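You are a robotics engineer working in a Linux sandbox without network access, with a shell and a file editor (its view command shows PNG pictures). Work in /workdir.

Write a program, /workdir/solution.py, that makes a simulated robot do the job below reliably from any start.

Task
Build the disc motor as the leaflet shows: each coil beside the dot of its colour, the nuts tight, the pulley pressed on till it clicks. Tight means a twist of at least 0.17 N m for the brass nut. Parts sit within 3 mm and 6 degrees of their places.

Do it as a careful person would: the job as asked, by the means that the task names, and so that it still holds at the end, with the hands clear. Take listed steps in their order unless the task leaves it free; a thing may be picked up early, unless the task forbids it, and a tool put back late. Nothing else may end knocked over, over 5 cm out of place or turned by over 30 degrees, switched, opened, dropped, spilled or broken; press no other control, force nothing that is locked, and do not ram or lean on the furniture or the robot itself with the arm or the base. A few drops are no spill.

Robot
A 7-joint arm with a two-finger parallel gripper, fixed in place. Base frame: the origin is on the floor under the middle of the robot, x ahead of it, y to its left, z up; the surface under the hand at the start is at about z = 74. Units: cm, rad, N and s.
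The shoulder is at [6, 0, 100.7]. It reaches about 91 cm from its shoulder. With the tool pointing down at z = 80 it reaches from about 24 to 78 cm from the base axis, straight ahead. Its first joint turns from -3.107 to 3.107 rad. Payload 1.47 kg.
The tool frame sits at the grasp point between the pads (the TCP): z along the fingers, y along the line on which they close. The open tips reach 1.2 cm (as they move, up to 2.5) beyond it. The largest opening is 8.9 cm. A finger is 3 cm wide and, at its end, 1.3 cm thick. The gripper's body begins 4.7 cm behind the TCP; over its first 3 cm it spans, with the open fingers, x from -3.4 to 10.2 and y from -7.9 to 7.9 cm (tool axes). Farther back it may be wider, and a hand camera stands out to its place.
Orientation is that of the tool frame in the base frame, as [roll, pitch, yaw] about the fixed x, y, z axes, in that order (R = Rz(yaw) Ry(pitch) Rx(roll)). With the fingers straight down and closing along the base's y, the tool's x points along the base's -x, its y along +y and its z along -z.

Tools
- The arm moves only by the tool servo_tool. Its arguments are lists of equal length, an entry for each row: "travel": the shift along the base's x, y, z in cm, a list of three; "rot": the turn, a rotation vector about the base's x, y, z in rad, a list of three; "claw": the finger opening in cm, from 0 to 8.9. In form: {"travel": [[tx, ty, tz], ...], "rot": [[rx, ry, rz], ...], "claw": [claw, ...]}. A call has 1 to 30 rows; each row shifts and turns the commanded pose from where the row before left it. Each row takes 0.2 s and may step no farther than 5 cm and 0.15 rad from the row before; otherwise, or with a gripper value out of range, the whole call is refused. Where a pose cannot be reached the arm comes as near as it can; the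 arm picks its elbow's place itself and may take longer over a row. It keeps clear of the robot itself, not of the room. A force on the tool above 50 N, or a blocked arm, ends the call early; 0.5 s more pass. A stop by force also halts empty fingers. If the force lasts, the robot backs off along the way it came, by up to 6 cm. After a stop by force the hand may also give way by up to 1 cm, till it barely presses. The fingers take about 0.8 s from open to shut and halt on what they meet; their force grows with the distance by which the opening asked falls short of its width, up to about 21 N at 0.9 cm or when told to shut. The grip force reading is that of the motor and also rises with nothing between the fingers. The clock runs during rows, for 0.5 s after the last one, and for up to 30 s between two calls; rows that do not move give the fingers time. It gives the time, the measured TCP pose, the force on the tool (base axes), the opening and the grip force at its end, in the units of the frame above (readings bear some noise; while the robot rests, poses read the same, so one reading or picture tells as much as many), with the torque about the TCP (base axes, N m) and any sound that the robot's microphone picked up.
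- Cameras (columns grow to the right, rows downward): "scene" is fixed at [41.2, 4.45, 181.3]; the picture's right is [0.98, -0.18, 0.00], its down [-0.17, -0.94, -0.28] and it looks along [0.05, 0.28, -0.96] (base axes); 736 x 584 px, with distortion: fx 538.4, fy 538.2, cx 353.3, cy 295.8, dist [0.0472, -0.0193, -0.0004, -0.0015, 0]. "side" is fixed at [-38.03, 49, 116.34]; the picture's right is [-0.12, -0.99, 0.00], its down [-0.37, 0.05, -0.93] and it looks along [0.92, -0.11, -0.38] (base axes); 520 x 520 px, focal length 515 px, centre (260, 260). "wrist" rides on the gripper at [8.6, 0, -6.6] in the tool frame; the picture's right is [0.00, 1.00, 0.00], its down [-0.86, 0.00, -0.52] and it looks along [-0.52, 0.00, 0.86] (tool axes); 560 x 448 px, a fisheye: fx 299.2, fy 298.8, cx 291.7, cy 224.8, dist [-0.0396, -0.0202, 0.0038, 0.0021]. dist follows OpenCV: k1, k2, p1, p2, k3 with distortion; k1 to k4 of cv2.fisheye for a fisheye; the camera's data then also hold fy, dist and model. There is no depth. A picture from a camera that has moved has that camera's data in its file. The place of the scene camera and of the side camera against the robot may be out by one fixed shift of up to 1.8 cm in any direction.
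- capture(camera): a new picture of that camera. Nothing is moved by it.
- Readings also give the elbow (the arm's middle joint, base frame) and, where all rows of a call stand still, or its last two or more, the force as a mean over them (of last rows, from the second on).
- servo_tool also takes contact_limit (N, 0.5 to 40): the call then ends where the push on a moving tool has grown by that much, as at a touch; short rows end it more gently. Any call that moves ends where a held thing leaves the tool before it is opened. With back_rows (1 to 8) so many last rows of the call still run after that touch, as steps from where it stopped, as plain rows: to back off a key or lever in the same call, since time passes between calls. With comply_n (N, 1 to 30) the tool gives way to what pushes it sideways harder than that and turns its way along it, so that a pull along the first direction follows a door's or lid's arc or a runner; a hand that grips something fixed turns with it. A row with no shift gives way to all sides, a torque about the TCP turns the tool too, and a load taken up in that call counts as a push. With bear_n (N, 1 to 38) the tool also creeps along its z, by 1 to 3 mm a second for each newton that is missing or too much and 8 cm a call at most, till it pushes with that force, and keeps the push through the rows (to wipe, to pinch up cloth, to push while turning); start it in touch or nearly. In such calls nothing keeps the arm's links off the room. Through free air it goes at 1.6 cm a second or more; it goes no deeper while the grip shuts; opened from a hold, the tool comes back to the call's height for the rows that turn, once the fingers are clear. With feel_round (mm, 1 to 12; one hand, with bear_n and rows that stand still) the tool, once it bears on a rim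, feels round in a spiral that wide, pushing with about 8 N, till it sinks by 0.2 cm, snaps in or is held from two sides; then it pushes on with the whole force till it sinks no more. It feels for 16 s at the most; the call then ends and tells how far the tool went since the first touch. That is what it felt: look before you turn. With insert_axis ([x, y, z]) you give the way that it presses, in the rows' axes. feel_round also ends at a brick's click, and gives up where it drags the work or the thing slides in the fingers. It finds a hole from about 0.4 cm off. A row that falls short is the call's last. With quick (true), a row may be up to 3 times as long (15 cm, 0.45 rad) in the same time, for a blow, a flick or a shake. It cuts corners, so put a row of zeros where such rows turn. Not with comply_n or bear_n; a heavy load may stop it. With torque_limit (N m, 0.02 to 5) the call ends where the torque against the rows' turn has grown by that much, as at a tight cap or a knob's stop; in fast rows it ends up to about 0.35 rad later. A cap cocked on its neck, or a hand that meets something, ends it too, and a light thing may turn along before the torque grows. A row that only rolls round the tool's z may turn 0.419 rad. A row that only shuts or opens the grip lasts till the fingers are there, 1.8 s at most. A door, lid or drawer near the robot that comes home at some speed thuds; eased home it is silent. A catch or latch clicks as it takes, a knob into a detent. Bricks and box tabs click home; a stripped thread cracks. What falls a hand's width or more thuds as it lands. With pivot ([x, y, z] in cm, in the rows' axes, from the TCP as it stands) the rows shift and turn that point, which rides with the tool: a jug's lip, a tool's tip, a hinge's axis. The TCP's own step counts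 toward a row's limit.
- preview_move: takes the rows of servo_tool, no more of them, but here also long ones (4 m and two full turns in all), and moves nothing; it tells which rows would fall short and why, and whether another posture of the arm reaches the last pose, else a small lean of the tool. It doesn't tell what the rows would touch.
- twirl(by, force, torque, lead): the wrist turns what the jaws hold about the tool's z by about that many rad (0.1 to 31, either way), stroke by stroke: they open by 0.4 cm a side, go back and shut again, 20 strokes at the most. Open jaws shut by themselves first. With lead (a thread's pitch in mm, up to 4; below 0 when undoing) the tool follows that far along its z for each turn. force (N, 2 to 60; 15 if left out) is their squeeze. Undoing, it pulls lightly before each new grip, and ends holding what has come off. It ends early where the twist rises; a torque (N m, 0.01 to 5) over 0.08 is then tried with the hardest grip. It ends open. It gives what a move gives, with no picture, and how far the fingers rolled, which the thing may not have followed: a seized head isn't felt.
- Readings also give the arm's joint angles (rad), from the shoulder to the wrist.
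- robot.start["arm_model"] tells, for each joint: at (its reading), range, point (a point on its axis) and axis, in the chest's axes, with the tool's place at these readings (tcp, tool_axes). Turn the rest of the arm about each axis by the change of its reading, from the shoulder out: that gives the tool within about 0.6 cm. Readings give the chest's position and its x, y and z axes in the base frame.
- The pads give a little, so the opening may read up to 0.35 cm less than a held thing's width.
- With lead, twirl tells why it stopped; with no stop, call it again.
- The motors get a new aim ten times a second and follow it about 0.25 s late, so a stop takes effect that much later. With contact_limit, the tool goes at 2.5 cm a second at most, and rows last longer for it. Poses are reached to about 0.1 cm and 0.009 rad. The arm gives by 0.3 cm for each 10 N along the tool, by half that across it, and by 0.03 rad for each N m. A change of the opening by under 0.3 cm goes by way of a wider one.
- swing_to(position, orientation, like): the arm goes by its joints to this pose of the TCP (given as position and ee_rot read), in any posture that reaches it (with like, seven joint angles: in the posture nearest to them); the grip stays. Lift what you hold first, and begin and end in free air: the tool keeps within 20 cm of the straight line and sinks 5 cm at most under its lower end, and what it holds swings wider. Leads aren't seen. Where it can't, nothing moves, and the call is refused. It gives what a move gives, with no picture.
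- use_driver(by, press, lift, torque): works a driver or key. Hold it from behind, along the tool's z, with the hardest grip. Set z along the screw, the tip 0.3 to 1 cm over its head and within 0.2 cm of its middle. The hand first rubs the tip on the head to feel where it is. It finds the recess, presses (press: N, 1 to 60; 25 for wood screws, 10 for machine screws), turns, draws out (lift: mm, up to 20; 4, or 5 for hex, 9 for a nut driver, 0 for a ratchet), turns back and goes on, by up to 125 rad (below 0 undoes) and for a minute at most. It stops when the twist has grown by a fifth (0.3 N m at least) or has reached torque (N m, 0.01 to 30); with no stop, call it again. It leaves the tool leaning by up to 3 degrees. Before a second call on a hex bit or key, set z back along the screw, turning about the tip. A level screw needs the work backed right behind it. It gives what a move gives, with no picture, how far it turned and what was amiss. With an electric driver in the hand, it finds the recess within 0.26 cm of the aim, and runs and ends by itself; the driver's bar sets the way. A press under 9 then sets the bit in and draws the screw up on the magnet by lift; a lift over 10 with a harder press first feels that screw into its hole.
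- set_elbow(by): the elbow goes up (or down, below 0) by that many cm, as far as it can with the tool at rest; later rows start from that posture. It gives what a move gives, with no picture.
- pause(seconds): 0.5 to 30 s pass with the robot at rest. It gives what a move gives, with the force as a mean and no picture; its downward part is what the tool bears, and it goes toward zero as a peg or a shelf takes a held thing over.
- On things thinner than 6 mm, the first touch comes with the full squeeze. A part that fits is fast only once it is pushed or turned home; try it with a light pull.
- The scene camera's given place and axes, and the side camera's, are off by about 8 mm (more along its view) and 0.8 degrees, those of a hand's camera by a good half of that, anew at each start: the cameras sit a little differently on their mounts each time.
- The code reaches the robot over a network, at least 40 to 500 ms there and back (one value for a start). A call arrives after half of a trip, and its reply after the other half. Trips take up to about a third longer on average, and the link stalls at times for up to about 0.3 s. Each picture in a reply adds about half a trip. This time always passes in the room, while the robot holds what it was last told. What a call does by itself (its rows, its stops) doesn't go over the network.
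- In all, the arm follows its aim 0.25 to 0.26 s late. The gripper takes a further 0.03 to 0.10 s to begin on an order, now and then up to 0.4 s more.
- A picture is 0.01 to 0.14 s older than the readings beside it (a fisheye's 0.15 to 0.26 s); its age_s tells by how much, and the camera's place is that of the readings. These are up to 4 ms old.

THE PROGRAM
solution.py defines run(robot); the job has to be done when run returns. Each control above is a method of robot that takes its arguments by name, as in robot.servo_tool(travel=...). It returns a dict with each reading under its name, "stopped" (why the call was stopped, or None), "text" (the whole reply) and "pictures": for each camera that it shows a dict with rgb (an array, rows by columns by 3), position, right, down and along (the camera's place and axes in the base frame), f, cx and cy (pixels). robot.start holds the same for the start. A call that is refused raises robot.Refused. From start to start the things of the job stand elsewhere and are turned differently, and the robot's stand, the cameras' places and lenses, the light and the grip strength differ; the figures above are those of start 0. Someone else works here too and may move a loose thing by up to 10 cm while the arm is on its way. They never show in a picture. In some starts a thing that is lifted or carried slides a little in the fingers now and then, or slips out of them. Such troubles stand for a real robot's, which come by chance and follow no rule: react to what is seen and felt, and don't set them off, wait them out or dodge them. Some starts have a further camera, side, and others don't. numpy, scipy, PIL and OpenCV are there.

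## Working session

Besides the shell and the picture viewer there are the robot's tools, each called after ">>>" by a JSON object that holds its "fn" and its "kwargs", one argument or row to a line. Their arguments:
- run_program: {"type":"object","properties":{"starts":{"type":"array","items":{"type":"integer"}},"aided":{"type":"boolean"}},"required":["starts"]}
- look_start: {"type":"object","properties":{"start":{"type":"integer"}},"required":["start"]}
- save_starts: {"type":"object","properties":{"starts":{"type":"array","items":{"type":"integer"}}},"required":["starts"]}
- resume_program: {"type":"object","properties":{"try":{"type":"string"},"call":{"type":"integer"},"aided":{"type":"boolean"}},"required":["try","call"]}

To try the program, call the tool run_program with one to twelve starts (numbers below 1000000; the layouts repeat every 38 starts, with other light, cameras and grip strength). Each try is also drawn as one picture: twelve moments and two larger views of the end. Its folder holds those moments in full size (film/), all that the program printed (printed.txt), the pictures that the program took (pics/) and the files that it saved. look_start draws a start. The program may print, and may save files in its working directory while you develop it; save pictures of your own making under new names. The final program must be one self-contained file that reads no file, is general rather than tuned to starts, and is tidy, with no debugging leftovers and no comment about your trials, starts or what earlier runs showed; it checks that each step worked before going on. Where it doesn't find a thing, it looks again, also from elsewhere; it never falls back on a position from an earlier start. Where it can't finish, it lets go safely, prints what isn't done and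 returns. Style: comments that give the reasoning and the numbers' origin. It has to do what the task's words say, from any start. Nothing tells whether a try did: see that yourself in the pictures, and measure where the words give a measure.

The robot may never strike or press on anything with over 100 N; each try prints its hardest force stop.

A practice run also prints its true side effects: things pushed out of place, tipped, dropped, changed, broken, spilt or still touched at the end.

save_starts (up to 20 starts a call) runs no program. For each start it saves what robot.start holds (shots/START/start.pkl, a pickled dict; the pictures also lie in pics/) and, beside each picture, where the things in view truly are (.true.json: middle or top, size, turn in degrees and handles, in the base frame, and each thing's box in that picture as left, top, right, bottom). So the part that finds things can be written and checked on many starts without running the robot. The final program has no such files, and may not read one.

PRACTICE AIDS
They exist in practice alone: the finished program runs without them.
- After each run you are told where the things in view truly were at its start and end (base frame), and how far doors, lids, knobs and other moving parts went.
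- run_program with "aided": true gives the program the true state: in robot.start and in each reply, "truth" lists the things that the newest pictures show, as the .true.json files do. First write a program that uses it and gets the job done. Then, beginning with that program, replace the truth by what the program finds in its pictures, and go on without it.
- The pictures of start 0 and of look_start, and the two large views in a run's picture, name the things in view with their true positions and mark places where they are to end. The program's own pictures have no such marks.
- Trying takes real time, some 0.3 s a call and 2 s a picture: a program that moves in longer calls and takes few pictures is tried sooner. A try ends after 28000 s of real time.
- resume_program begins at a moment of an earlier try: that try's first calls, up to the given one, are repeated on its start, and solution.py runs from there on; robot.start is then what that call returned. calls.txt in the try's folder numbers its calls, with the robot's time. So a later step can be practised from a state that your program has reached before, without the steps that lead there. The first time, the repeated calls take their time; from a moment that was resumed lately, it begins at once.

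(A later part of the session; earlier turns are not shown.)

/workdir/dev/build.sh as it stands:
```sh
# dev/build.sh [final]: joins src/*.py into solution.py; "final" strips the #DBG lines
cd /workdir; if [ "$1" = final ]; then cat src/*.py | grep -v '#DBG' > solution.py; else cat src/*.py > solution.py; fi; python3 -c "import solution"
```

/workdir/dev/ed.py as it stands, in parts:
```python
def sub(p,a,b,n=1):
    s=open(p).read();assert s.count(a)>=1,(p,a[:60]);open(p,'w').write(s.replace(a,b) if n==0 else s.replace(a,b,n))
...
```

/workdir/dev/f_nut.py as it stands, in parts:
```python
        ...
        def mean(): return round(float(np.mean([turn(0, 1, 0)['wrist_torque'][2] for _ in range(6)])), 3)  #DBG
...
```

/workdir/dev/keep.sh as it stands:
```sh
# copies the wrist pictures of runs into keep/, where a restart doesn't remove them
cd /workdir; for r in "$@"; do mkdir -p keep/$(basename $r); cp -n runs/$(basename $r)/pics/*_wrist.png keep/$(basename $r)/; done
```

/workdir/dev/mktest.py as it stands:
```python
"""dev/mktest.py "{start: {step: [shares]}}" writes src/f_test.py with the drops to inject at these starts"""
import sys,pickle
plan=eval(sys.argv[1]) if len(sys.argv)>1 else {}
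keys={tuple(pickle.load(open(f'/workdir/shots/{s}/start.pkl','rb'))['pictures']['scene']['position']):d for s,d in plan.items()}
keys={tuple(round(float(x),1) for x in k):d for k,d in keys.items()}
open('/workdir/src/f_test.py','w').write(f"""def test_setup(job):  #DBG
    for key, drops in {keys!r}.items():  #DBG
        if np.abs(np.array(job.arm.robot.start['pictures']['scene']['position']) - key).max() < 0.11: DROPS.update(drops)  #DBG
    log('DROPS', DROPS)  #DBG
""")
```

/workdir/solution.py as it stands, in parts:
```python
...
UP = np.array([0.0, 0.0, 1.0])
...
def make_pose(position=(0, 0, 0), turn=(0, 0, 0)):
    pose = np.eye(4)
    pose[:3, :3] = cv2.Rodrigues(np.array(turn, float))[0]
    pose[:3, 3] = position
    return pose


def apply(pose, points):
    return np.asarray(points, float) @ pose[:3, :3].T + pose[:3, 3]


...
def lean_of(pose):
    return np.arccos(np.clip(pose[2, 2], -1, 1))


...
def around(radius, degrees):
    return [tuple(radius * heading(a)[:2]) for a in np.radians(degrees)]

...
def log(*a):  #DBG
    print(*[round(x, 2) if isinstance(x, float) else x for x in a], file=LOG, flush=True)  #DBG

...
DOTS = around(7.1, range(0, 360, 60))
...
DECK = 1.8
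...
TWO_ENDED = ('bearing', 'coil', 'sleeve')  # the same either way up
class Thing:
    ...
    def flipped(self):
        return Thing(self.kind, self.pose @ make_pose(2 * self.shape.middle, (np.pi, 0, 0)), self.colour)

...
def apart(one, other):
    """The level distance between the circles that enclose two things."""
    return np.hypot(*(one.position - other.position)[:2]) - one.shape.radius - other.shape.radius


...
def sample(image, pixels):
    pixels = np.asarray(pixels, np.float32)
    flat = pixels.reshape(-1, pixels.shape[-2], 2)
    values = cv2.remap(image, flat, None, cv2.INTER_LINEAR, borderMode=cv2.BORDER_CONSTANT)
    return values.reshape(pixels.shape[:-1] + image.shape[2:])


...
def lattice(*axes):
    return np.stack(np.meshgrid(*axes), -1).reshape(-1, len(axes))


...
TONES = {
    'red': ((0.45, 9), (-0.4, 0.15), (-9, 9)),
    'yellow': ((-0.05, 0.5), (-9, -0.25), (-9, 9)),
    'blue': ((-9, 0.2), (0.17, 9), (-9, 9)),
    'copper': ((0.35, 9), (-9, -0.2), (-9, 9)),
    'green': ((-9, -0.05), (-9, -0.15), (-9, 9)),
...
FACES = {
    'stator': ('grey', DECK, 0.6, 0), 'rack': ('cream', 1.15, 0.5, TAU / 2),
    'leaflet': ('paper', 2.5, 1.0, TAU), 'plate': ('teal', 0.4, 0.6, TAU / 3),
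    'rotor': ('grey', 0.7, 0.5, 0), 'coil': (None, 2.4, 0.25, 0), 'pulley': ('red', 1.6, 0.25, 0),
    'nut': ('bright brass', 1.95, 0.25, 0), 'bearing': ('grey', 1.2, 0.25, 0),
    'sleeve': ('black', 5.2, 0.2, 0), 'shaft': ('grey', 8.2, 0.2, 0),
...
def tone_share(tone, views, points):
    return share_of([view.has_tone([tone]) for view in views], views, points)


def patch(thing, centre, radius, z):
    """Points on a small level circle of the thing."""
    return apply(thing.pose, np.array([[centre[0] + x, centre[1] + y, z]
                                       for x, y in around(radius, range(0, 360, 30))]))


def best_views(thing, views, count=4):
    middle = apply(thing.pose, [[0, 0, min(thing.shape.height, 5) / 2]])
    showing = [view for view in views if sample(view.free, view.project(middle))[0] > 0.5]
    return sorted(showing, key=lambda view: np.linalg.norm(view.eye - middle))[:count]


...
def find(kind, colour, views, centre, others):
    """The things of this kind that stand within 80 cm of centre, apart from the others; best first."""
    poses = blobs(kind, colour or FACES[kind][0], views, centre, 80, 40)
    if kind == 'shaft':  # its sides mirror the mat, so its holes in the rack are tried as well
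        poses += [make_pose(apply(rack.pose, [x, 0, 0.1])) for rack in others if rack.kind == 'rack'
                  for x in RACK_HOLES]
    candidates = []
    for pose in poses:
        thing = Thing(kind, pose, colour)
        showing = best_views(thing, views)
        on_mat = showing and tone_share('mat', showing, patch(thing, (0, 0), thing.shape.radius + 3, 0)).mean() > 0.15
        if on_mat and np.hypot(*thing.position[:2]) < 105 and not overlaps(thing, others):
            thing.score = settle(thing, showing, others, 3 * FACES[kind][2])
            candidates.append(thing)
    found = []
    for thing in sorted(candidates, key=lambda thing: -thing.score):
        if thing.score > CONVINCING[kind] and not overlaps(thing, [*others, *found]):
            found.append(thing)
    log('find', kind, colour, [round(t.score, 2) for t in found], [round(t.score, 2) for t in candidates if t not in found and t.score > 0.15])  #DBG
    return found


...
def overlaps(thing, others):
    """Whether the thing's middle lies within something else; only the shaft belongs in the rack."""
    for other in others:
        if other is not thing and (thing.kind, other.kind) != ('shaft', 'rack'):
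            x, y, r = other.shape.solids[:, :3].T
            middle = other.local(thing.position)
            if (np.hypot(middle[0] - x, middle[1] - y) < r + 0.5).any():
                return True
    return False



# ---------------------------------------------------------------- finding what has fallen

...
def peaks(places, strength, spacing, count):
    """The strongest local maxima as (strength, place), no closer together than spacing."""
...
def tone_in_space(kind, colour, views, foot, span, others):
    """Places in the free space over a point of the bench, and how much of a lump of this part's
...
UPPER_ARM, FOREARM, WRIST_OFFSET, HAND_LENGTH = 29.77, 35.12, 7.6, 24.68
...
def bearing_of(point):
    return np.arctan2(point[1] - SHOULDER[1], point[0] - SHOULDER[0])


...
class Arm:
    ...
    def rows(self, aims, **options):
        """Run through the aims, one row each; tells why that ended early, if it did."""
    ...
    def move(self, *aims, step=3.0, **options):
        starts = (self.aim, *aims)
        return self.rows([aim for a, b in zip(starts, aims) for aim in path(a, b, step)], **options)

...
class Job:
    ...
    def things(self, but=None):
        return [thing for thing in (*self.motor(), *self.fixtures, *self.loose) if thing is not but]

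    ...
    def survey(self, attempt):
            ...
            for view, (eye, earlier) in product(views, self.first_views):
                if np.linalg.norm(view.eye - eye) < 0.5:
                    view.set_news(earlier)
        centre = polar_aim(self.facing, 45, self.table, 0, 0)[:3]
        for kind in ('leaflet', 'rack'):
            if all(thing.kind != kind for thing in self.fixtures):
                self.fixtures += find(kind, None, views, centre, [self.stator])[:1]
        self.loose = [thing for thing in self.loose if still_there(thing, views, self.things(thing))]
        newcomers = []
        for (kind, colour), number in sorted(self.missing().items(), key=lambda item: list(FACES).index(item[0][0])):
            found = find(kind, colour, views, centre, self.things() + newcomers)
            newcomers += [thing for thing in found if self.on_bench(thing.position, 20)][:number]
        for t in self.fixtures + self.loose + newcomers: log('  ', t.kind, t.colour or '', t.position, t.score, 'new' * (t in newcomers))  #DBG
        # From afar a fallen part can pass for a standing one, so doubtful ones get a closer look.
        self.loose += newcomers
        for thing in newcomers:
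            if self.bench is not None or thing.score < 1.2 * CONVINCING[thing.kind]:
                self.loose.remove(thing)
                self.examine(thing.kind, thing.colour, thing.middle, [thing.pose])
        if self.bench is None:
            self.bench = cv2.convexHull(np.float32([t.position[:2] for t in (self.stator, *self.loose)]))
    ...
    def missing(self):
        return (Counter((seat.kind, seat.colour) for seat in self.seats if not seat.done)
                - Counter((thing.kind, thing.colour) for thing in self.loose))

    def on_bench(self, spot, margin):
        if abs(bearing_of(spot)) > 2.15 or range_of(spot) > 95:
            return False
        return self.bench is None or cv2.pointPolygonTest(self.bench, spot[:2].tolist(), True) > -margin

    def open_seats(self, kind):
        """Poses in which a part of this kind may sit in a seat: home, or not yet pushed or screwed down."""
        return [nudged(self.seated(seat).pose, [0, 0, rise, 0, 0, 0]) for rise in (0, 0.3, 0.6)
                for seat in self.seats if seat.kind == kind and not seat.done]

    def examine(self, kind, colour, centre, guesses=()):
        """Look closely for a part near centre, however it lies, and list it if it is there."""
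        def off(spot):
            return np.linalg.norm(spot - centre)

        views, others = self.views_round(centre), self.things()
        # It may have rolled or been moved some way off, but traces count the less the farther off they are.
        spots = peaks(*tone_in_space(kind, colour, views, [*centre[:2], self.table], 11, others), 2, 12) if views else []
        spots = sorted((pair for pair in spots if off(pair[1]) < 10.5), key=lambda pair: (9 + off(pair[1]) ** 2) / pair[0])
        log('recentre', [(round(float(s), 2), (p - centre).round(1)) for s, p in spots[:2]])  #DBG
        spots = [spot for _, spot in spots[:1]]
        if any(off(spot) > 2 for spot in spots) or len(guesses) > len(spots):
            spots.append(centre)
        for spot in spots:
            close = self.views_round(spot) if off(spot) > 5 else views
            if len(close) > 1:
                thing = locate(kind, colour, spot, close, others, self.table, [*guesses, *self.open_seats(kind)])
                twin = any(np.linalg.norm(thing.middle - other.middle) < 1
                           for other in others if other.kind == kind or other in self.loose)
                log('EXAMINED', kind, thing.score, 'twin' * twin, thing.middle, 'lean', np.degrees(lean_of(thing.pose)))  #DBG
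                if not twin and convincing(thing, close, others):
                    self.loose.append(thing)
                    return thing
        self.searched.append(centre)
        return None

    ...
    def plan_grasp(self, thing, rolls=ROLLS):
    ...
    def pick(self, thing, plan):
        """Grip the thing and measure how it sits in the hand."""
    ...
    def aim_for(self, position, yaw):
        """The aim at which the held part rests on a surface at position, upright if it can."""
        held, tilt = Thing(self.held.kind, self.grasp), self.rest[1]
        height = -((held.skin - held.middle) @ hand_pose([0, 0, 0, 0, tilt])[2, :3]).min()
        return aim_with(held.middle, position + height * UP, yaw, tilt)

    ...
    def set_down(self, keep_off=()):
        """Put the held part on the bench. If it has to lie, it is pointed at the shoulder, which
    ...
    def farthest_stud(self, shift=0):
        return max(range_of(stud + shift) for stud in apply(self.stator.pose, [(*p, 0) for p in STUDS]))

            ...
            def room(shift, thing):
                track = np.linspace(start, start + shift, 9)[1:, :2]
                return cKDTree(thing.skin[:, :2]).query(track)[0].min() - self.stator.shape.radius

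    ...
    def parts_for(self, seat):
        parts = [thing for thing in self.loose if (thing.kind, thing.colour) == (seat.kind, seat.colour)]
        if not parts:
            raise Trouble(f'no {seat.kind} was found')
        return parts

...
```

```bash
cd /workdir; bash dev/keep.sh runs/025_*; for s in 0 3 7 13; do echo == $s; grep "TEST\|EXAMINED\|TROUBLE\|SET DOWN\|^hover\|^plan [a-z]\|^held" runs/025_start$s/log.txt | cut -c1-150; done
```

```text
== 0
TEST nut
hover nut 0.57 0.52 [-0.05  0.03  0.  ]
EXAMINED nut 0.54  [64.35  0.58 75.15] lean 55.45
plan nut [8.75, 0.73, array([63.72, -0.14, 77.01,  0.85,  0.25]), 2.5, 3.9]
hover nut 0.4 0.39 [ 0.02 -0.01  0.  ]
held nut 0.32 0.32 0.32 [-0.02 -0.    0.01] [0.   0.14 0.  ]
SET DOWN nut [61.98 -1.57 73.99] (0, -0.55)
held nut 0.31 0.44 0.44 [-0.07  0.02  0.03] [-0.   -0.86 -0.  ]
EXAMINED nut 0.7  [62.16 -1.52 74.99] lean 0.0
plan nut [3.66, 3.83, array([62.16, -1.52, 77.38, -0.03,  0.  ]), 2.5, 3.9]
hover nut 0.61 0.6 [-0.01 -0.02  0.  ]
TEST taken [-0.  0. -1.] 254.1
SET DOWN nut [64.    0.69 73.99] (0, -0.002383296526180967)
held nut 0.52 0.58 0.58 [ 0.07  0.01 -0.05] [0.   1.82 0.  ]
TEST nut
hover nut 0.61 0.6 [-0.01 -0.02  0.  ]
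EXAMINED nut 0.54  [64.07  0.67 75.16] lean 54.66
plan nut [8.83, 0.73, array([63.12,  0.74, 77.04, -0.07,  0.25]), 2.5, 3.9]
hover nut 0.45 0.43 [-0.02  0.02  0.  ]
held nut 0.37 0.38 0.38 [ 0.01  0.   -0.01] [-0.    0.89 -0.  ]
SET DOWN nut [61.98 -1.57 73.99] (0, -0.55)
held nut 0.44 0.44 0.44 [-0.05  0.    0.07] [-0.    0.14  0.  ]
EXAMINED nut 0.7  [62.18 -1.62 74.99] lean 0.0
plan nut [3.66, 3.91, array([62.18, -1.62, 77.38, -0.03,  0.  ]), 2.5, 3.9]
hover nut 0.6 0.58 [-0.02 -0.02  0.  ]
TEST taken [-0.  0. -1.] 427.4
SET DOWN nut [64.    0.69 73.99] (0, -0.0021938449120053605)
held nut 0.52 0.59 0.59 [ 0.09 -0.   -0.06] [-0.    2.02 -0.  ]
TEST sleeve
hover sleeve 0.7 0.66 [-0.04  0.    0.  ]
EXAMINED sleeve 0.63  [56.83 20.76 74.82] lean 89.92
plan sleeve [4.96, 1.11, array([57.3 , 20.11, 76.39, -0.93,  0.  ]), 5.2, 7.61]
hover sleeve 0.62 0.59 [-0.02  0.02  0.  ]
held sleeve 0.24 0.25 0.25 [-0.03  0.    0.07] [-0.    0.07  0.  ]
SET DOWN sleeve [45.13 15.26 73.99] (1.5707963267948966, 0.0)
held sleeve 0.19 0.24 0.25 [0.03 0.   0.07] [-0.   -0.01 -0.  ]
EXAMINED sleeve 0.62  [45.26 15.33 74.8 ] lean 89.85
plan sleeve [7.95, 0.72, array([46.44, 16.09, 77.05,  0.57, -0.55]), 1.6, 3.0]
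hover sleeve 0.66 0.65 [-0.   -0.01  0.  ]
held sleeve 0.45 0.48 0.48 [-0.06  0.01  0.06] [ 0.   -0.26  0.  ]
SET DOWN sleeve [45.13 15.26 73.99] (0, 1.0246498902005747)
held sleeve 0.5 0.6 0.6 [ 0.    0.01 -0.02] [-0.    0.18 -0.  ]
plan sleeve [3.66, 3.3, array([45.07, 15.36, 79.69,  0.37,  0.  ]), 1.6, 3.0]
hover sleeve 0.72 0.72 [ 0.01 -0.01  0.  ]
TEST taken [-0. -0. -1.] 687.1
SET DOWN sleeve [43.27 14.54 73.99] (0, -0.0009892322044575685)
held sleeve 0.67 0.68 0.68 [ 0.05 -0.   -0.05] [ 0.    0.32 -0.  ]
== 3
TEST nut
hover nut 0.56 0.46 [-0.06  0.03  0.  ]
EXAMINED nut 0.52  [69.28 -9.88 75.16] lean 54.91
plan nut [8.82, 0.73, array([68.38, -9.56, 77.03, -0.34,  0.25]), 2.5, 3.9]
hover nut 0.42 0.4 [-0.02 -0.    0.  ]
held nut 0.28 0.41 0.44 [ 0.09  0.01 -0.15] [-0.   -0.24  0.  ]
SET DOWN nut [29.64 34.71 74.01] (0, -0.55)
held nut 0.33 0.37 0.37 [-0.14 -0.01  0.16] [-0.   -0.76 -0.  ]
EXAMINED nut 0.67  [29.65 34.78 75.01] lean 0.0
plan nut [3.66, 2.4, array([29.65, 34.78, 77.4 ,  0.97,  0.  ]), 2.5, 3.9]
hover nut 0.6 0.51 [-0.03 -0.05  0.  ]
TEST taken [-0.01  0.   -1.  ] 279.1
SET DOWN nut [30.77 36.37 74.01] (0, -0.006637248625911862)
held nut 0.59 0.63 0.63 [ 0.05  0.   -0.01] [ 0.    1.61 -0.  ]
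TEST nut
hover nut 0.55 0.52 [-0.02 -0.04  0.  ]
EXAMINED nut 0.54  [30.93 36.59 75.16] lean 55.39
plan nut [8.83, 0.73, array([30.43, 35.77, 77.02,  1.03,  0.25]), 2.5, 3.9]
hover nut 0.45 0.45 [ 0.01 -0.03  0.  ]
held nut 0.36 0.4 0.41 [ 0.01 -0.01 -0.06] [ 0.   -1.15 -0.  ]
SET DOWN nut [29.64 34.71 74.01] (0, -0.55)
held nut 0.28 0.44 0.44 [-0.15 -0.01  0.18] [-0.    1.23 -0.  ]
EXAMINED nut 0.66  [29.85 35.02 75.01] lean 0.0
plan nut [3.66, 2.53, array([29.85, 35.02, 77.4 ,  0.97,  0.  ]), 2.5, 3.9]
hover nut 0.61 0.56 [ 0.   -0.05  0.  ]
TEST taken [-0.  0. -1.] 473.3
SET DOWN nut [30.77 36.37 74.01] (0, -0.0044068703719424285)
held nut 0.59 0.62 0.62 [ 0.08 -0.   -0.02] [0.   1.96 0.  ]
TEST sleeve
hover sleeve 0.71 0.65 [-0.05 -0.03  0.  ]
SET DOWN sleeve [63.44 17.32 74.01] (0, -0.4026595353964102)
held sleeve 0.17 0.49 0.52 [ 0.43 -0.1  -0.28] [-0.   -0.98  0.  ]
hover sleeve 0.71 0.62 [-0.07  0.03  0.  ]
EXAMINED sleeve 0.62  [56.3  26.01 74.83] lean 89.87
plan sleeve [4.92, 1.1, array([56.19, 26.8 , 76.41,  1.72,  0.  ]), 5.2, 7.61]
hover sleeve 0.51 0.47 [-0.08  0.39  0.  ]
held sleeve 0.26 0.26 0.42 [ 1.14 -0.   -0.48] [0.   0.01 0.  ]
SET DOWN sleeve [49.07 25.4  74.01] (1.5707963267948966, 0.0)
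held sleeve 0.2 0.2 0.29 [-0.2   0.01  0.48] [ 0.    0.01 -0.  ]
EXAMINED sleeve 0.6  [49.07 25.43 74.84] lean 89.76
plan sleeve [6.68, 0.74, array([48.77, 25.17, 76.69,  0.73,  0.  ]), 1.6, 3.0]
hover sleeve 0.59 0.57 [0.02 0.   0.  ]
held sleeve 0.36 0.46 0.46 [-0.    0.01 -0.07] [0.   0.77 0.  ]
SET DOWN sleeve [49.07 25.4  74.01] (1.5707963267948966, 0.0010921745657714865)
held sleeve 0.45 0.51 0.51 [-0.    0.   -0.07] [-0.    0.68 -0.  ]
EXAMINED sleeve 0.64  [49.03 25.41 74.85] lean 89.81
plan sleeve [7.94, 0.44, array([46.96, 24.18, 76.76,  0.54,  1.02]), 1.6, 3.0]
hover sleeve 0.65 0.47 [-0.08 -0.04  0.  ]
held sleeve 0.5 0.56 0.56 [-0.18  0.02  0.1 ] [ 0.    3.97 -0.  ]
TEST taken [-0.53 -0.   -0.85] 857.5
SET DOWN sleeve [51.81 24.6  74.01] (0, -0.5570477993652654)
held sleeve 0.38 0.49 0.67 [-0.06 -0.    0.31] [0.   4.65 0.  ]
== 7
TEST nut
hover nut 0.62 0.61 [-0.01  0.01  0.  ]
EXAMINED nut 0.31  [63.02 -6.07 75.28] lean 88.25
plan nut [8.44, 0.73, array([61.66, -5.44, 77.06, -0.44,  0.65]), 2.5, 3.9]
hover nut 0.31 0.31 [0.01 0.01 0.  ]
held nut 0.22 0.29 0.29 [-0.15 -0.01  0.12] [ 0.    1.29 -0.  ]
SET DOWN nut [59.68 -5.85 74.  ] (0, -0.6399587122159214)
held nut 0.41 0.45 0.44 [-0.07 -0.01  0.08] [0.   0.64 0.  ]
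EXAMINED nut 0.68  [60.08 -5.9  74.99] lean 0.0
plan nut [3.64, 1.65, array([60.08, -5.9 , 77.39, -0.26,  0.  ]), 2.5, 3.9]
hover nut 0.6 0.59 [-0.   -0.03  0.  ]
TEST taken [-0.  0. -1.] 271.6
SET DOWN nut [63.66 -6.28 74.  ] (0, -0.0021113281705922304)
held nut 0.52 0.59 0.59 [ 0.07 -0.01 -0.04] [-0.    1.97 -0.  ]
TEST nut
hover nut 0.58 0.57 [0.02 0.   0.  ]
EXAMINED nut 0.53  [65.5  -7.07 75.13] lean 54.75
plan nut [8.8, 0.73, array([64.65, -6.63, 77.  , -0.48,  0.25]), 2.5, 3.9]
hover nut 0.47 0.47 [-0.    0.01  0.  ]
held nut 0.25 0.26 0.27 [-0.    0.02  0.03] [-0.  4.  0.]
SET DOWN nut [61.67 -6.06 74.  ] (0, -0.55)
held nut 0.33 0.39 0.39 [-0.06  0.    0.02] [ 0.   -0.74  0.  ]
EXAMINED nut 0.69  [61.77 -6.13 74.99] lean 0.0
plan nut [3.66, 3.01, array([61.77, -6.13, 77.39, -0.11,  0.  ]), 2.5, 3.9]
hover nut 0.61 0.6 [-0.02  0.02  0.  ]
TEST taken [-0. -0. -1.] 450.9
SET DOWN nut [63.66 -6.28 74.  ] (0, -0.001346860341056022)
held nut 0.49 0.59 0.59 [ 0.07 -0.   -0.05] [0.   2.06 0.  ]
TEST shaft
hover shaft 0.57 0.57 [-0.03 -0.01  0.  ]
EXAMINED shaft 0.21  [36.46 38.77 75.18] lean 93.97
plan shaft [5.89, 0.38, array([36.74, 39.59, 77.32,  0.72,  1.02]), 1.8, 4.21]
hover shaft 0.2 0.17 [-0.02 -0.01  0.  ]
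held shaft -0.02 0.09 0.09 [ 0.22 -0.03 -0.3 ] [ 0.    2.42 -0.  ]
SET DOWN shaft [35.83 40.13 74.  ] (0, -0.6167254418632542)
held shaft 0.09 0.2 0.24 [ 0.42  0.05 -0.47] [-0.    2.37  0.  ]
plan shaft [3.66, 4.69, array([35.76, 40.08, 82.59,  0.93,  0.  ]), 1.2, 2.6]
hover shaft 0.47 0.07 [-0.46 -0.15  0.  ]
TEST taken [ 0.  0. -1.] 639.1
SET DOWN shaft [24.45 35.49 74.  ] (0, 0.0007913621182136232)
held shaft 0.51 0.52 0.52 [-0.03  0.    0.03] [ 0.   -0.13  0.  ]
== 13
TEST nut
hover nut 0.62 0.55 [-0.04  0.03  0.  ]
EXAMINED nut 0.56  [59.89 -7.35 75.11] lean 54.84
plan nut [8.79, 0.73, array([59.11, -6.8 , 76.98, -0.62,  0.25]), 2.5, 3.9]
hover nut 0.48 0.47 [ 0.01 -0.    0.  ]
held nut 0.26 0.32 0.32 [ 0.04 -0.01 -0.04] [-0.    3.52  0.  ]
SET DOWN nut [57.73 -5.3  74.  ] (0, -0.55)
held nut 0.39 0.47 0.47 [ 0.04 -0.01 -0.08] [-0.    0.11 -0.  ]
EXAMINED nut 0.7  [57.98 -5.26 75.  ] lean 0.0
plan nut [3.66, 4.32, array([57.98, -5.26, 77.39, -0.1 ,  0.  ]), 2.5, 3.9]
hover nut 0.6 0.58 [-0.01  0.04  0.  ]
TEST taken [-0. -0. -1.] 260.4
SET DOWN nut [57.73 -5.3  74.  ] (0, -0.00206631456932449)
held nut 0.5 0.59 0.59 [ 0.08 -0.   -0.04] [ 0.    2.19 -0.  ]
TEST nut
hover nut 0.6 0.56 [ 0.02 -0.06  0.  ]
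EXAMINED nut 0.54  [57.81 -5.21 75.12] lean 54.34
plan nut [8.79, 0.73, array([56.93, -5.57, 77.  ,  0.38,  0.25]), 2.5, 3.9]
hover nut 0.44 0.43 [-0.01 -0.02  0.  ]
held nut 0.22 0.31 0.36 [-0.25  0.02  0.25] [-0.    1.11  0.  ]
SET DOWN nut [57.73 -5.3  74.  ] (0, -0.55)
held nut 0.19 0.45 0.45 [-0.07  0.   -0.02] [-0.    0.43 -0.  ]
EXAMINED nut 0.69  [58.05 -5.37 75.  ] lean 0.0
plan nut [3.66, 4.27, array([58.05, -5.37, 77.39, -0.1 ,  0.  ]), 2.5, 3.9]
hover nut 0.61 0.61 [0. 0. 0.]
TEST taken [-0. -0. -1.] 435.5
SET DOWN nut [57.73 -5.3  74.  ] (0, -0.0023864693534130232)
held nut 0.54 0.6 0.6 [ 0.06 -0.01 -0.04] [-0.    1.58 -0.  ]
TEST shaft
hover shaft 0.51 0.48 [-0.03 -0.    0.  ]
SET DOWN shaft [51.97 38.56 74.  ] (0, -0.3999877500341782)
held shaft 0.45 0.47 0.47 [-0.06  0.    0.02] [ 0.  -1.4  0. ]
TEST skipped
TEST nut
hover nut 0.6 0.56 [-0.03  0.02  0.  ]
EXAMINED nut 0.55  [57.79 -5.28 75.14] lean 53.88
plan nut [8.81, 0.73, array([56.91, -4.91, 77.03, -0.39,  0.25]), 2.5, 3.9]
hover nut 0.48 0.48 [ 0.   -0.01  0.  ]
held nut 0.24 0.31 0.31 [ 0.02 -0.01 -0.04] [-0.    2.24  0.  ]
SET DOWN nut [57.73 -5.3  74.  ] (0, -0.55)
held nut 0.41 0.46 0.46 [-0.01  0.02 -0.  ] [0.   0.86 0.  ]
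EXAMINED nut 0.7  [57.94 -5.26 75.  ] lean 0.0
plan nut [3.66, 4.36, array([57.94, -5.26, 77.39, -0.1 ,  0.  ]), 2.5, 3.9]
hover nut 0.58 0.56 [-0.01  0.02  0.  ]
TEST taken [ 0. -0. -1.] 679.6
SET DOWN nut [57.73 -5.3  74.  ] (0, 0.0024583383238341305)
held nut 0.48 0.57 0.57 [ 0.06 -0.01 -0.03] [-0.   2.1 -0. ]
```

```bash
cd /workdir; python3 dev/mktest.py; bash dev/build.sh final; wc -l solution.py; awk 'length>112{print FNR": "length}' solution.py | tr '\n' ' '; echo; cat > dev/lint.py <<'E'
import ast,re,sys,collections
src=open('/workdir/solution.py').read();tree=ast.parse(src)
names=collections.Counter(re.findall(r'[A-Za-z_]\w*',re.sub(r'#.*','',src)))
for n in ast.walk(tree):
    if isinstance(n,(ast.FunctionDef,ast.ClassDef)) and names[n.name]<2 and not n.name.startswith('__') and n.name!='run': print('unused def',n.name)
    if isinstance(n,(ast.Import,ast.ImportFrom)):
        for a in n.names:
            if names[a.asname or a.name]<2: print('unused import',a.name)
    if isinstance(n,ast.FunctionDef):
        st={x.id for x in ast.walk(n) if isinstance(x,ast.Name) and isinstance(x.ctx,ast.Store)}|{a.arg for a in n.args.args}
        ld={x.id for x in ast.walk(n) if isinstance(x,ast.Name) and isinstance(x.ctx,ast.Load)}
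        for v in st-ld-{'_','self'}: print('unused var',n.name,v)
for n in tree.body:
    if isinstance(n,ast.Assign):
        for x in ast.walk(n.targets[0]):
            if isinstance(x,ast.Name) and names[x.id]<2: print('unused const',x.id)
attrs=collections.Counter(x.attr for x in ast.walk(tree) if isinstance(x,ast.Attribute) and isinstance(x.ctx,ast.Load))
for x in ast.walk(tree):
    if isinstance(x,ast.Attribute) and isinstance(x.ctx,ast.Store) and not attrs[x.attr]: print('unused attr',x.attr)
L=src.split('\n')
for i,l in enumerate(L):
    if l!=l.rstrip(): print('trailing',i+1)
    if i>2 and l and not L[i-1] and not L[i-2] and not L[i-3]: print('3 blanks',i+1)
    if re.match(r'(def|class) ',l) and (L[i-1] or L[i-2]) and not L[i-1].startswith('#') and not L[i-2].startswith('# ---'): print('blank before',i+1,l)
    if ';' in re.sub(r'#.*|""".*|\'[^\']*\'','',l) and '(' in l and l.count('=')>1: print('semi',i+1,l)
for w in ('log(','DROPS','pickle','open(','time.','start 0','trial','earlier run'):
    if w in src: print('found',w)
E
python3 dev/lint.py; grep -n "#\|\"\"\"" solution.py | grep -i "start\b\|starts\|try\b\|tries\|run\b\|runs\|measured\|seen\b" | cut -c1-170
```

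```text
1931 solution.py
171: 114 295: 115 610: 118 721: 121 732: 115 736: 120 813: 114 821: 117 826: 114 942: 113 1060: 121 1385: 117 1420: 121 1421: 123 1428: 113 1499: 113 1639: 115 1686: 114 1694: 121 1854: 114 1890: 114 1894: 117 
3 blanks 639
found log(
19:# ---------------------------------------------------------------- geometry
160:    # A 42 x 30 cm sheet on a stand: its foot runs along x, and it leans back by 31 degrees.
240:    """How well edges (see View.ridges) run across these normals, from -1 to 1."""
773:    do, but not for a tipped bearing: seen from the side, its rings fit any rim."""
870:    """A step didn't work out; the bench has to be looked over before the next try."""
948:    """Aims from start to end, on an arc round the shoulder, no more than step or 0.14 rad apart."""
1004:        """How far the hand may stray while a swing puts the posture right. The joints' geometry
1037:        """Run through the aims, one row each; tells why that ended early, if it did."""
1095:TRIES = 12  # for each part
1100:    """A part's place on the stator; entry is the height at which its foot first meets anything."""
1526:        # A fallen part was measured from four sides, which one view outweighs only by a clear gain.
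1531:        # A leaning part may stand higher than it was measured, so there an early touch is worth a try.
1780:            # Part and stator are measured in the same picture, so the camera's errors cancel.
```

```bash
cd /workdir; for n in 171 295 610 721 732 736 813 821 826 942 1060 1385 1420 1421 1428 1499 1639 1686 1694 1854 1890 1894; do sed -n "${n}p" solution.py; done; grep -n "log(" solution.py; sed -n 1880,1931p solution.py; cat dev/ed.py
```

```text
          *[(*p, 0.57, DECK, DECK) for p in DOTS], *[(*p, 0.15, 0, DECK) for p in around(9.2, range(0, 360, 2))]])
        return np.max([cv2.inRange(self.tints, *np.transpose(TONES[tone])) for tone in tones], 0) / np.float32(255)
        on_mat = showing and tone_share('mat', showing, patch(thing, (0, 0), thing.shape.radius + 3, 0)).mean() > 0.15
                side = normal * np.float32(0.6 * view.lens[0] / np.linalg.norm(view.eye - places, axis=1, keepdims=True))
        starts = [make_pose(stator.position + step) for step in lattice((-5, 5), (-5, 5), np.arange(DECK, 9, 0.3))]
        starts = [pose @ make_pose(turn=(flip, 0, 0)) @ make_pose(-5.3 * UP) for _, pose in best for flip in (0, np.pi)]
                merit += trust * size * sample(vote, inside[::len(inside) // 150 + 1, 0] + moved[:, None]).mean(1)
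    found = [Thing(kind, pose, colour) for pose in guesses if np.linalg.norm(apply(pose, shape.middle) - centre) < 5]
            turns = [make_pose(turn=turn) for turn in lattice(angles, angles, angles if kind == 'plate' else [0])]
    upper = np.arctan2(out, up) - np.arccos((UPPER_ARM ** 2 + span ** 2 - FOREARM ** 2) / (2 * UPPER_ARM * span))
        return self.rows(list(np.linspace(first, [*first[:3], yaw, 0], int(abs(yaw - first[3]) / 0.417) + 2)), **options)
        for (kind, colour), number in sorted(self.missing().items(), key=lambda item: list(FACES).index(item[0][0])):
        spots = peaks(*tone_in_space(kind, colour, views, [*centre[:2], self.table], 11, others), 2, 12) if views else []
        spots = sorted((pair for pair in spots if off(pair[1]) < 10.5), key=lambda pair: (9 + off(pair[1]) ** 2) / pair[0])
                thing = locate(kind, colour, spot, close, others, self.table, [*guesses, *self.open_seats(kind)])
            ends = (thing, thing.flipped()) if thing.kind in TWO_ENDED and lean_of(thing.pose) > 0.8 else [thing]
        arm.move(self.aim_for(spot + 0.7 * UP, yaw), self.aim_for(spot - 0.5 * UP, yaw), step=0.2, contact_limit=3)
            shifts = [next((d * way for d in np.arange(1, 20, 0.5) if self.farthest_stud(d * way) < 68), 20 * way)
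                crowding = [max(2 - room(shift, t), 0) * (1 if t in self.loose else 3) for t in self.things(self.stator)]
        thing = min(self.parts_for(seat), key=lambda thing: np.linalg.norm(thing.position - self.stator.position))
        bearing, shaft = (next(seat for seat in self.seats if seat.kind == kind) for kind in ('bearing', 'shaft'))
            for rotor in [thing for thing in self.loose if thing.kind == 'rotor' and apart(thing, self.stator) < -3]:
247:    red, green, blue = np.moveaxis(np.log(rgb + 5), -1, 0)
312:        light = np.log(self.rgb.mean(2) + 30)
328:        light = cv2.GaussianBlur(np.log(self.rgb + 30), (0, 0), 0.6)

    def let_go(self):
        """Put down what the hand still holds after trouble."""
        if self.held and self.arm.gap < self.width - 0.6:
            self.held = None
        if self.held:
            self.set_down()

    def check_shaft(self):
        """Only its bearing holds the shaft up, so a falling rotor can knock both out of their seats."""
        bearing, shaft = (next(seat for seat in self.seats if seat.kind == kind) for kind in ('bearing', 'shaft'))
        others = [thing for thing in self.things() if thing.kind != 'shaft']
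        if not still_there(self.seated(shaft), self.views_round(self.stator.position + 4 * UP), others):
            bearing.done = shaft.done = False
            for rotor in [thing for thing in self.loose if thing.kind == 'rotor' and apart(thing, self.stator) < -3]:
                self.pick(rotor, self.plan_grasp(rotor))
                self.set_down()
            raise Trouble('the shaft has been knocked over')

    def build(self):
        """Work through the leaflet. After trouble, put down what is held and look everything over."""
        surveyed, attempts, troubles = False, 0, Counter()
        while (seat := next((seat for seat in self.seats if not seat.done), None)) and troubles[seat] < TRIES:
            try:
                if not surveyed:
                    self.let_go()
                    attempts += 1
                    self.survey(attempts - 1)
                    if seat.kind == 'rotor':
                        self.check_shaft()
                    self.parts_for(seat)
                    surveyed, attempts = True, 0
                if not any(seat.done for seat in self.seats):
                    self.bring_stator_within_reach()
                self.fit_part(seat)
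            except (Trouble, self.arm.robot.Refused) as trouble:
                print(f'{seat.name}: {str(trouble)[:70]}')
                troubles[seat] += 1
                if surveyed:
                    self.last_seen, surveyed = self.arm.hand[:3, 3], False


def run(robot):
    job = Job(robot)
    job.build()
    for step in (job.let_go, job.withdraw):
        try:
            step()
        except (Trouble, robot.Refused) as trouble:
            print(f'At the end: {trouble}')
    left = [seat.name for seat in job.seats if not seat.done]
    print('Not done: ' + ', '.join(left) if left else 'The motor is built.')
def sub(p,a,b,n=1):
    s=open(p).read();assert s.count(a)>=1,(p,a[:60]);open(p,'w').write(s.replace(a,b) if n==0 else s.replace(a,b,n))
def between(p,a,b,new):
    s=open(p).read();i=s.index(a);j=s.index(b,i);open(p,'w').write(s[:i]+new+s[j:])
H='/workdir/src/a_head.py';S='/workdir/src/b_shapes.py';C='/workdir/src/c_vision.py';V='/workdir/src/c_vision2.py';A='/workdir/src/d_arm.py';J='/workdir/src/e_job.py'
```

```bash
cd /workdir/dev; cp -r ../src /workdir/src_bak8; python3 - <<'E'
from ed import *
sub(S,'''          *[(*p, 0.57, DECK, DECK) for p in DOTS], *[(*p, 0.15, 0, DECK) for p in around(9.2, range(0, 360, 2))]])''',
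'''          *[(*p, 0.57, DECK, DECK) for p in DOTS],
          *[(*p, 0.15, 0, DECK) for p in around(9.2, range(0, 360, 2))]])''')
sub(C,'''        return np.max([cv2.inRange(self.tints, *np.transpose(TONES[tone])) for tone in tones], 0) / np.float32(255)''',
'''        masks = [cv2.inRange(self.tints, *np.transpose(TONES[tone])) for tone in tones]
        return np.max(masks, 0) / np.float32(255)''')
sub(V,'''        showing = best_views(thing, views)
        on_mat = showing and tone_share('mat', showing, patch(thing, (0, 0), thing.shape.radius + 3, 0)).mean() > 0.15
''','''        showing, surroundings = best_views(thing, views), patch(thing, (0, 0), thing.shape.radius + 3, 0)
        on_mat = showing and tone_share('mat', showing, surroundings).mean() > 0.15
''')
sub(V,'''                side = normal * np.float32(0.6 * view.lens[0] / np.linalg.norm(view.eye - places, axis=1, keepdims=True))
''','''                distance = np.linalg.norm(view.eye - places, axis=1, keepdims=True)
                side = normal * np.float32(0.6 * view.lens[0] / distance)  # the stem's radius in pixels
''')
sub(V,'''        starts = [make_pose(stator.position + step) for step in lattice((-5, 5), (-5, 5), np.arange(DECK, 9, 0.3))]
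''','''        starts = [make_pose(stator.position + step)
                  for step in lattice((-5, 5), (-5, 5), np.arange(DECK, 9, 0.3))]
''')
sub(V,'''        starts = [pose @ make_pose(turn=(flip, 0, 0)) @ make_pose(-5.3 * UP) for _, pose in best for flip in (0, np.pi)]
''','''        # The stem's middle is 5.3 cm from the shaft's foot, which may lie either way.
        starts = [pose @ make_pose(turn=(flip, 0, 0)) @ make_pose(-5.3 * UP)
                  for _, pose in best for flip in (0, np.pi)]
''')
sub(V,'''                merit += trust * size * sample(vote, inside[::len(inside) // 150 + 1, 0] + moved[:, None]).mean(1)
''','''                some = inside[::len(inside) // 150 + 1, 0]
                merit += trust * size * sample(vote, some + moved[:, None]).mean(1)
''')
sub(V,'''    found = [Thing(kind, pose, colour) for pose in guesses if np.linalg.norm(apply(pose, shape.middle) - centre) < 5]
''','''    found = [Thing(kind, pose, colour) for pose in guesses
             if np.linalg.norm(apply(pose, shape.middle) - centre) < 5]
''')
sub(V,'''            turns = [make_pose(turn=turn) for turn in lattice(angles, angles, angles if kind == 'plate' else [0])]
''','''            spins = angles if kind == 'plate' else [0]  # the others are round
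            turns = [make_pose(turn=turn) for turn in lattice(angles, angles, spins)]
''')
sub(V,'''    return False



# ---''','''    return False


# ---''')
sub(A,'''    upper = np.arctan2(out, up) - np.arccos((UPPER_ARM ** 2 + span ** 2 - FOREARM ** 2) / (2 * UPPER_ARM * span))
    second, fourth = upper - 0.1773, elbow + 0.1773 + 0.2226
''','''    lift = np.arccos((UPPER_ARM ** 2 + span ** 2 - FOREARM ** 2) / (2 * UPPER_ARM * span))
    second, fourth = np.arctan2(out, up) - lift - 0.1773, elbow + 0.1773 + 0.2226
''')
sub(A,'''        return self.rows(list(np.linspace(first, [*first[:3], yaw, 0], int(abs(yaw - first[3]) / 0.417) + 2)), **options)
''','''        count = int(abs(yaw - first[3]) / 0.417) + 2
        return self.rows(list(np.linspace(first, [*first[:3], yaw, 0], count)), **options)
''')
sub(J,'''        newcomers = []
        for (kind, colour), number in sorted(self.missing().items(), key=lambda item: list(FACES).index(item[0][0])):
            found = find(kind, colour, views, centre, self.things() + newcomers)
            newcomers += [thing for thing in found if self.on_bench(thing.position, 20)][:number]
''','''        newcomers, missing = [], self.missing()
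        # Large and coloured parts first: what they claim cannot be taken for a small grey one.
        for kind, colour in sorted(missing, key=lambda part: list(FACES).index(part[0])):
            found = find(kind, colour, views, centre, self.things() + newcomers)
            newcomers += [thing for thing in found if self.on_bench(thing.position, 20)][:missing[kind, colour]]
''')
sub(J,'''        # It may have rolled or been moved some way off, but traces count the less the farther off they are.
        spots = peaks(*tone_in_space(kind, colour, views, [*centre[:2], self.table], 11, others), 2, 12) if views else []
        spots = sorted((pair for pair in spots if off(pair[1]) < 10.5), key=lambda pair: (9 + off(pair[1]) ** 2) / pair[0])
''','''        foot, guesses_and_seats = [*centre[:2], self.table], [*guesses, *self.open_seats(kind)]
        # It may have rolled or been moved some way off, but traces count the less the farther off they are.
        spots = peaks(*tone_in_space(kind, colour, views, foot, 11, others), 2, 12) if views else []
        spots = sorted((pair for pair in spots if off(pair[1]) < 10.5),
                       key=lambda pair: (9 + off(pair[1]) ** 2) / pair[0])
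''')
sub(J,'''others, self.table, [*guesses, *self.open_seats(kind)])
''','''others, self.table, guesses_and_seats)
''')
sub(J,'''            ends = (thing, thing.flipped()) if thing.kind in TWO_ENDED and lean_of(thing.pose) > 0.8 else [thing]
''','''            either_end = thing.kind in TWO_ENDED and lean_of(thing.pose) > 0.8
            ends = [thing, thing.flipped()] if either_end else [thing]
''')
sub(J,'''        arm.move(self.aim_for(spot + 0.7 * UP, yaw), self.aim_for(spot - 0.5 * UP, yaw), step=0.2, contact_limit=3)
''','''        arm.move(*[self.aim_for(spot + rise * UP, yaw) for rise in (0.7, -0.5)], step=0.2, contact_limit=3)
''')
sub(J,'''            shifts = [next((d * way for d in np.arange(1, 20, 0.5) if self.farthest_stud(d * way) < 68), 20 * way)
                      for way in map(heading, bearing_of(start) + np.pi + np.linspace(-0.8, 0.8, 9))]
''','''            shifts = [way * next((d for d in np.arange(1, 20, 0.5) if self.farthest_stud(d * way) < 68), 20)
                      for way in map(heading, bearing_of(start) + np.pi + np.linspace(-0.8, 0.8, 9))]
''')
sub(J,'''                crowding = [max(2 - room(shift, t), 0) * (1 if t in self.loose else 3) for t in self.things(self.stator)]
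''','''                # Loose parts can be set aside first; rack and leaflet have to stay.
                crowding = [max(2 - room(shift, thing), 0) * (1 if thing in self.loose else 3)
                            for thing in self.things(self.stator)]
''')
sub(J,'''        thing = min(self.parts_for(seat), key=lambda thing: np.linalg.norm(thing.position - self.stator.position))
''','''        thing = min(self.parts_for(seat), key=lambda part: np.linalg.norm(part.position - self.stator.position))
''')
sub(J,'''        bearing, shaft = (next(seat for seat in self.seats if seat.kind == kind) for kind in ('bearing', 'shaft'))
''','''        bearing, shaft = (seat for seat in self.seats if seat.name in ('lower bearing', 'shaft'))
''')
sub(J,'''            for rotor in [thing for thing in self.loose if thing.kind == 'rotor' and apart(thing, self.stator) < -3]:
                self.pick(rotor, self.plan_grasp(rotor))
                self.set_down()
''','''            for thing in list(self.loose):
                if thing.kind == 'rotor' and apart(thing, self.stator) < -3:
                    self.pick(thing, self.plan_grasp(thing))
                    self.set_down()
''')
sub(J,'''            except (Trouble, self.arm.robot.Refused) as trouble:
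                print''','''            # A search that comes up empty ends in a ValueError, and calls for another look too.
            except (Trouble, self.arm.robot.Refused, ValueError) as trouble:
                log('EXC', __import__('traceback').format_exc()) if isinstance(trouble, ValueError) else 0  #DBG
                print''')
sub(J,'''        except (Trouble, robot.Refused) as trouble:
            print(f'At the end''','''        except (Trouble, robot.Refused, ValueError) as trouble:
            print(f'At the end''')
E
cd ..; bash dev/build.sh final; python3 dev/lint.py; awk 'length>112{print FNR": "length}' solution.py | tr '\n' ' '; sed -n 1,20p solution.py
```

```text
found log(
"""Assemble the disc motor with a 7-joint arm, a parallel gripper and the wrist camera.

Units are cm, rad, N and s. A pose is a 4 x 4 matrix in the base frame.
"""
from collections import Counter, namedtuple
from itertools import product

import cv2
import numpy as np
from scipy.ndimage import gaussian_filter, maximum_filter
from scipy.optimize import least_squares
from scipy.spatial import cKDTree
from scipy.spatial.transform import Rotation

TAU = 2 * np.pi
UP = np.array([0.0, 0.0, 1.0])


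# ---------------------------------------------------------------- geometry
```

```bash
cd /workdir/dev; python3 - <<'E'
from ed import *
sub(H,'''Units are cm, rad, N and s. A pose is a 4 x 4 matrix in the base frame.
''','''Colour tells roughly where a part is; a model of its edges, fitted to the pictures, tells its
pose. The parts go on in the leaflet's order, and each is checked in its seat before the next.
After any setback the bench is looked over again, and a part that has fallen is stood up.

Units are cm, rad, N and s. A pose is a 4 x 4 matrix in the base frame. The parts' sizes and
tones are the kit's, as the calibrated camera measures them; the arm's sizes are from its data.
''')
E
cd ..; python3 dev/mktest.py; bash dev/build.sh; rm -rf runs/021_*/pics keep/021* 2>/dev/null; df -h . | tail -1
```

```text
/dev/vda        252G  6.5G   75G   8% /
```

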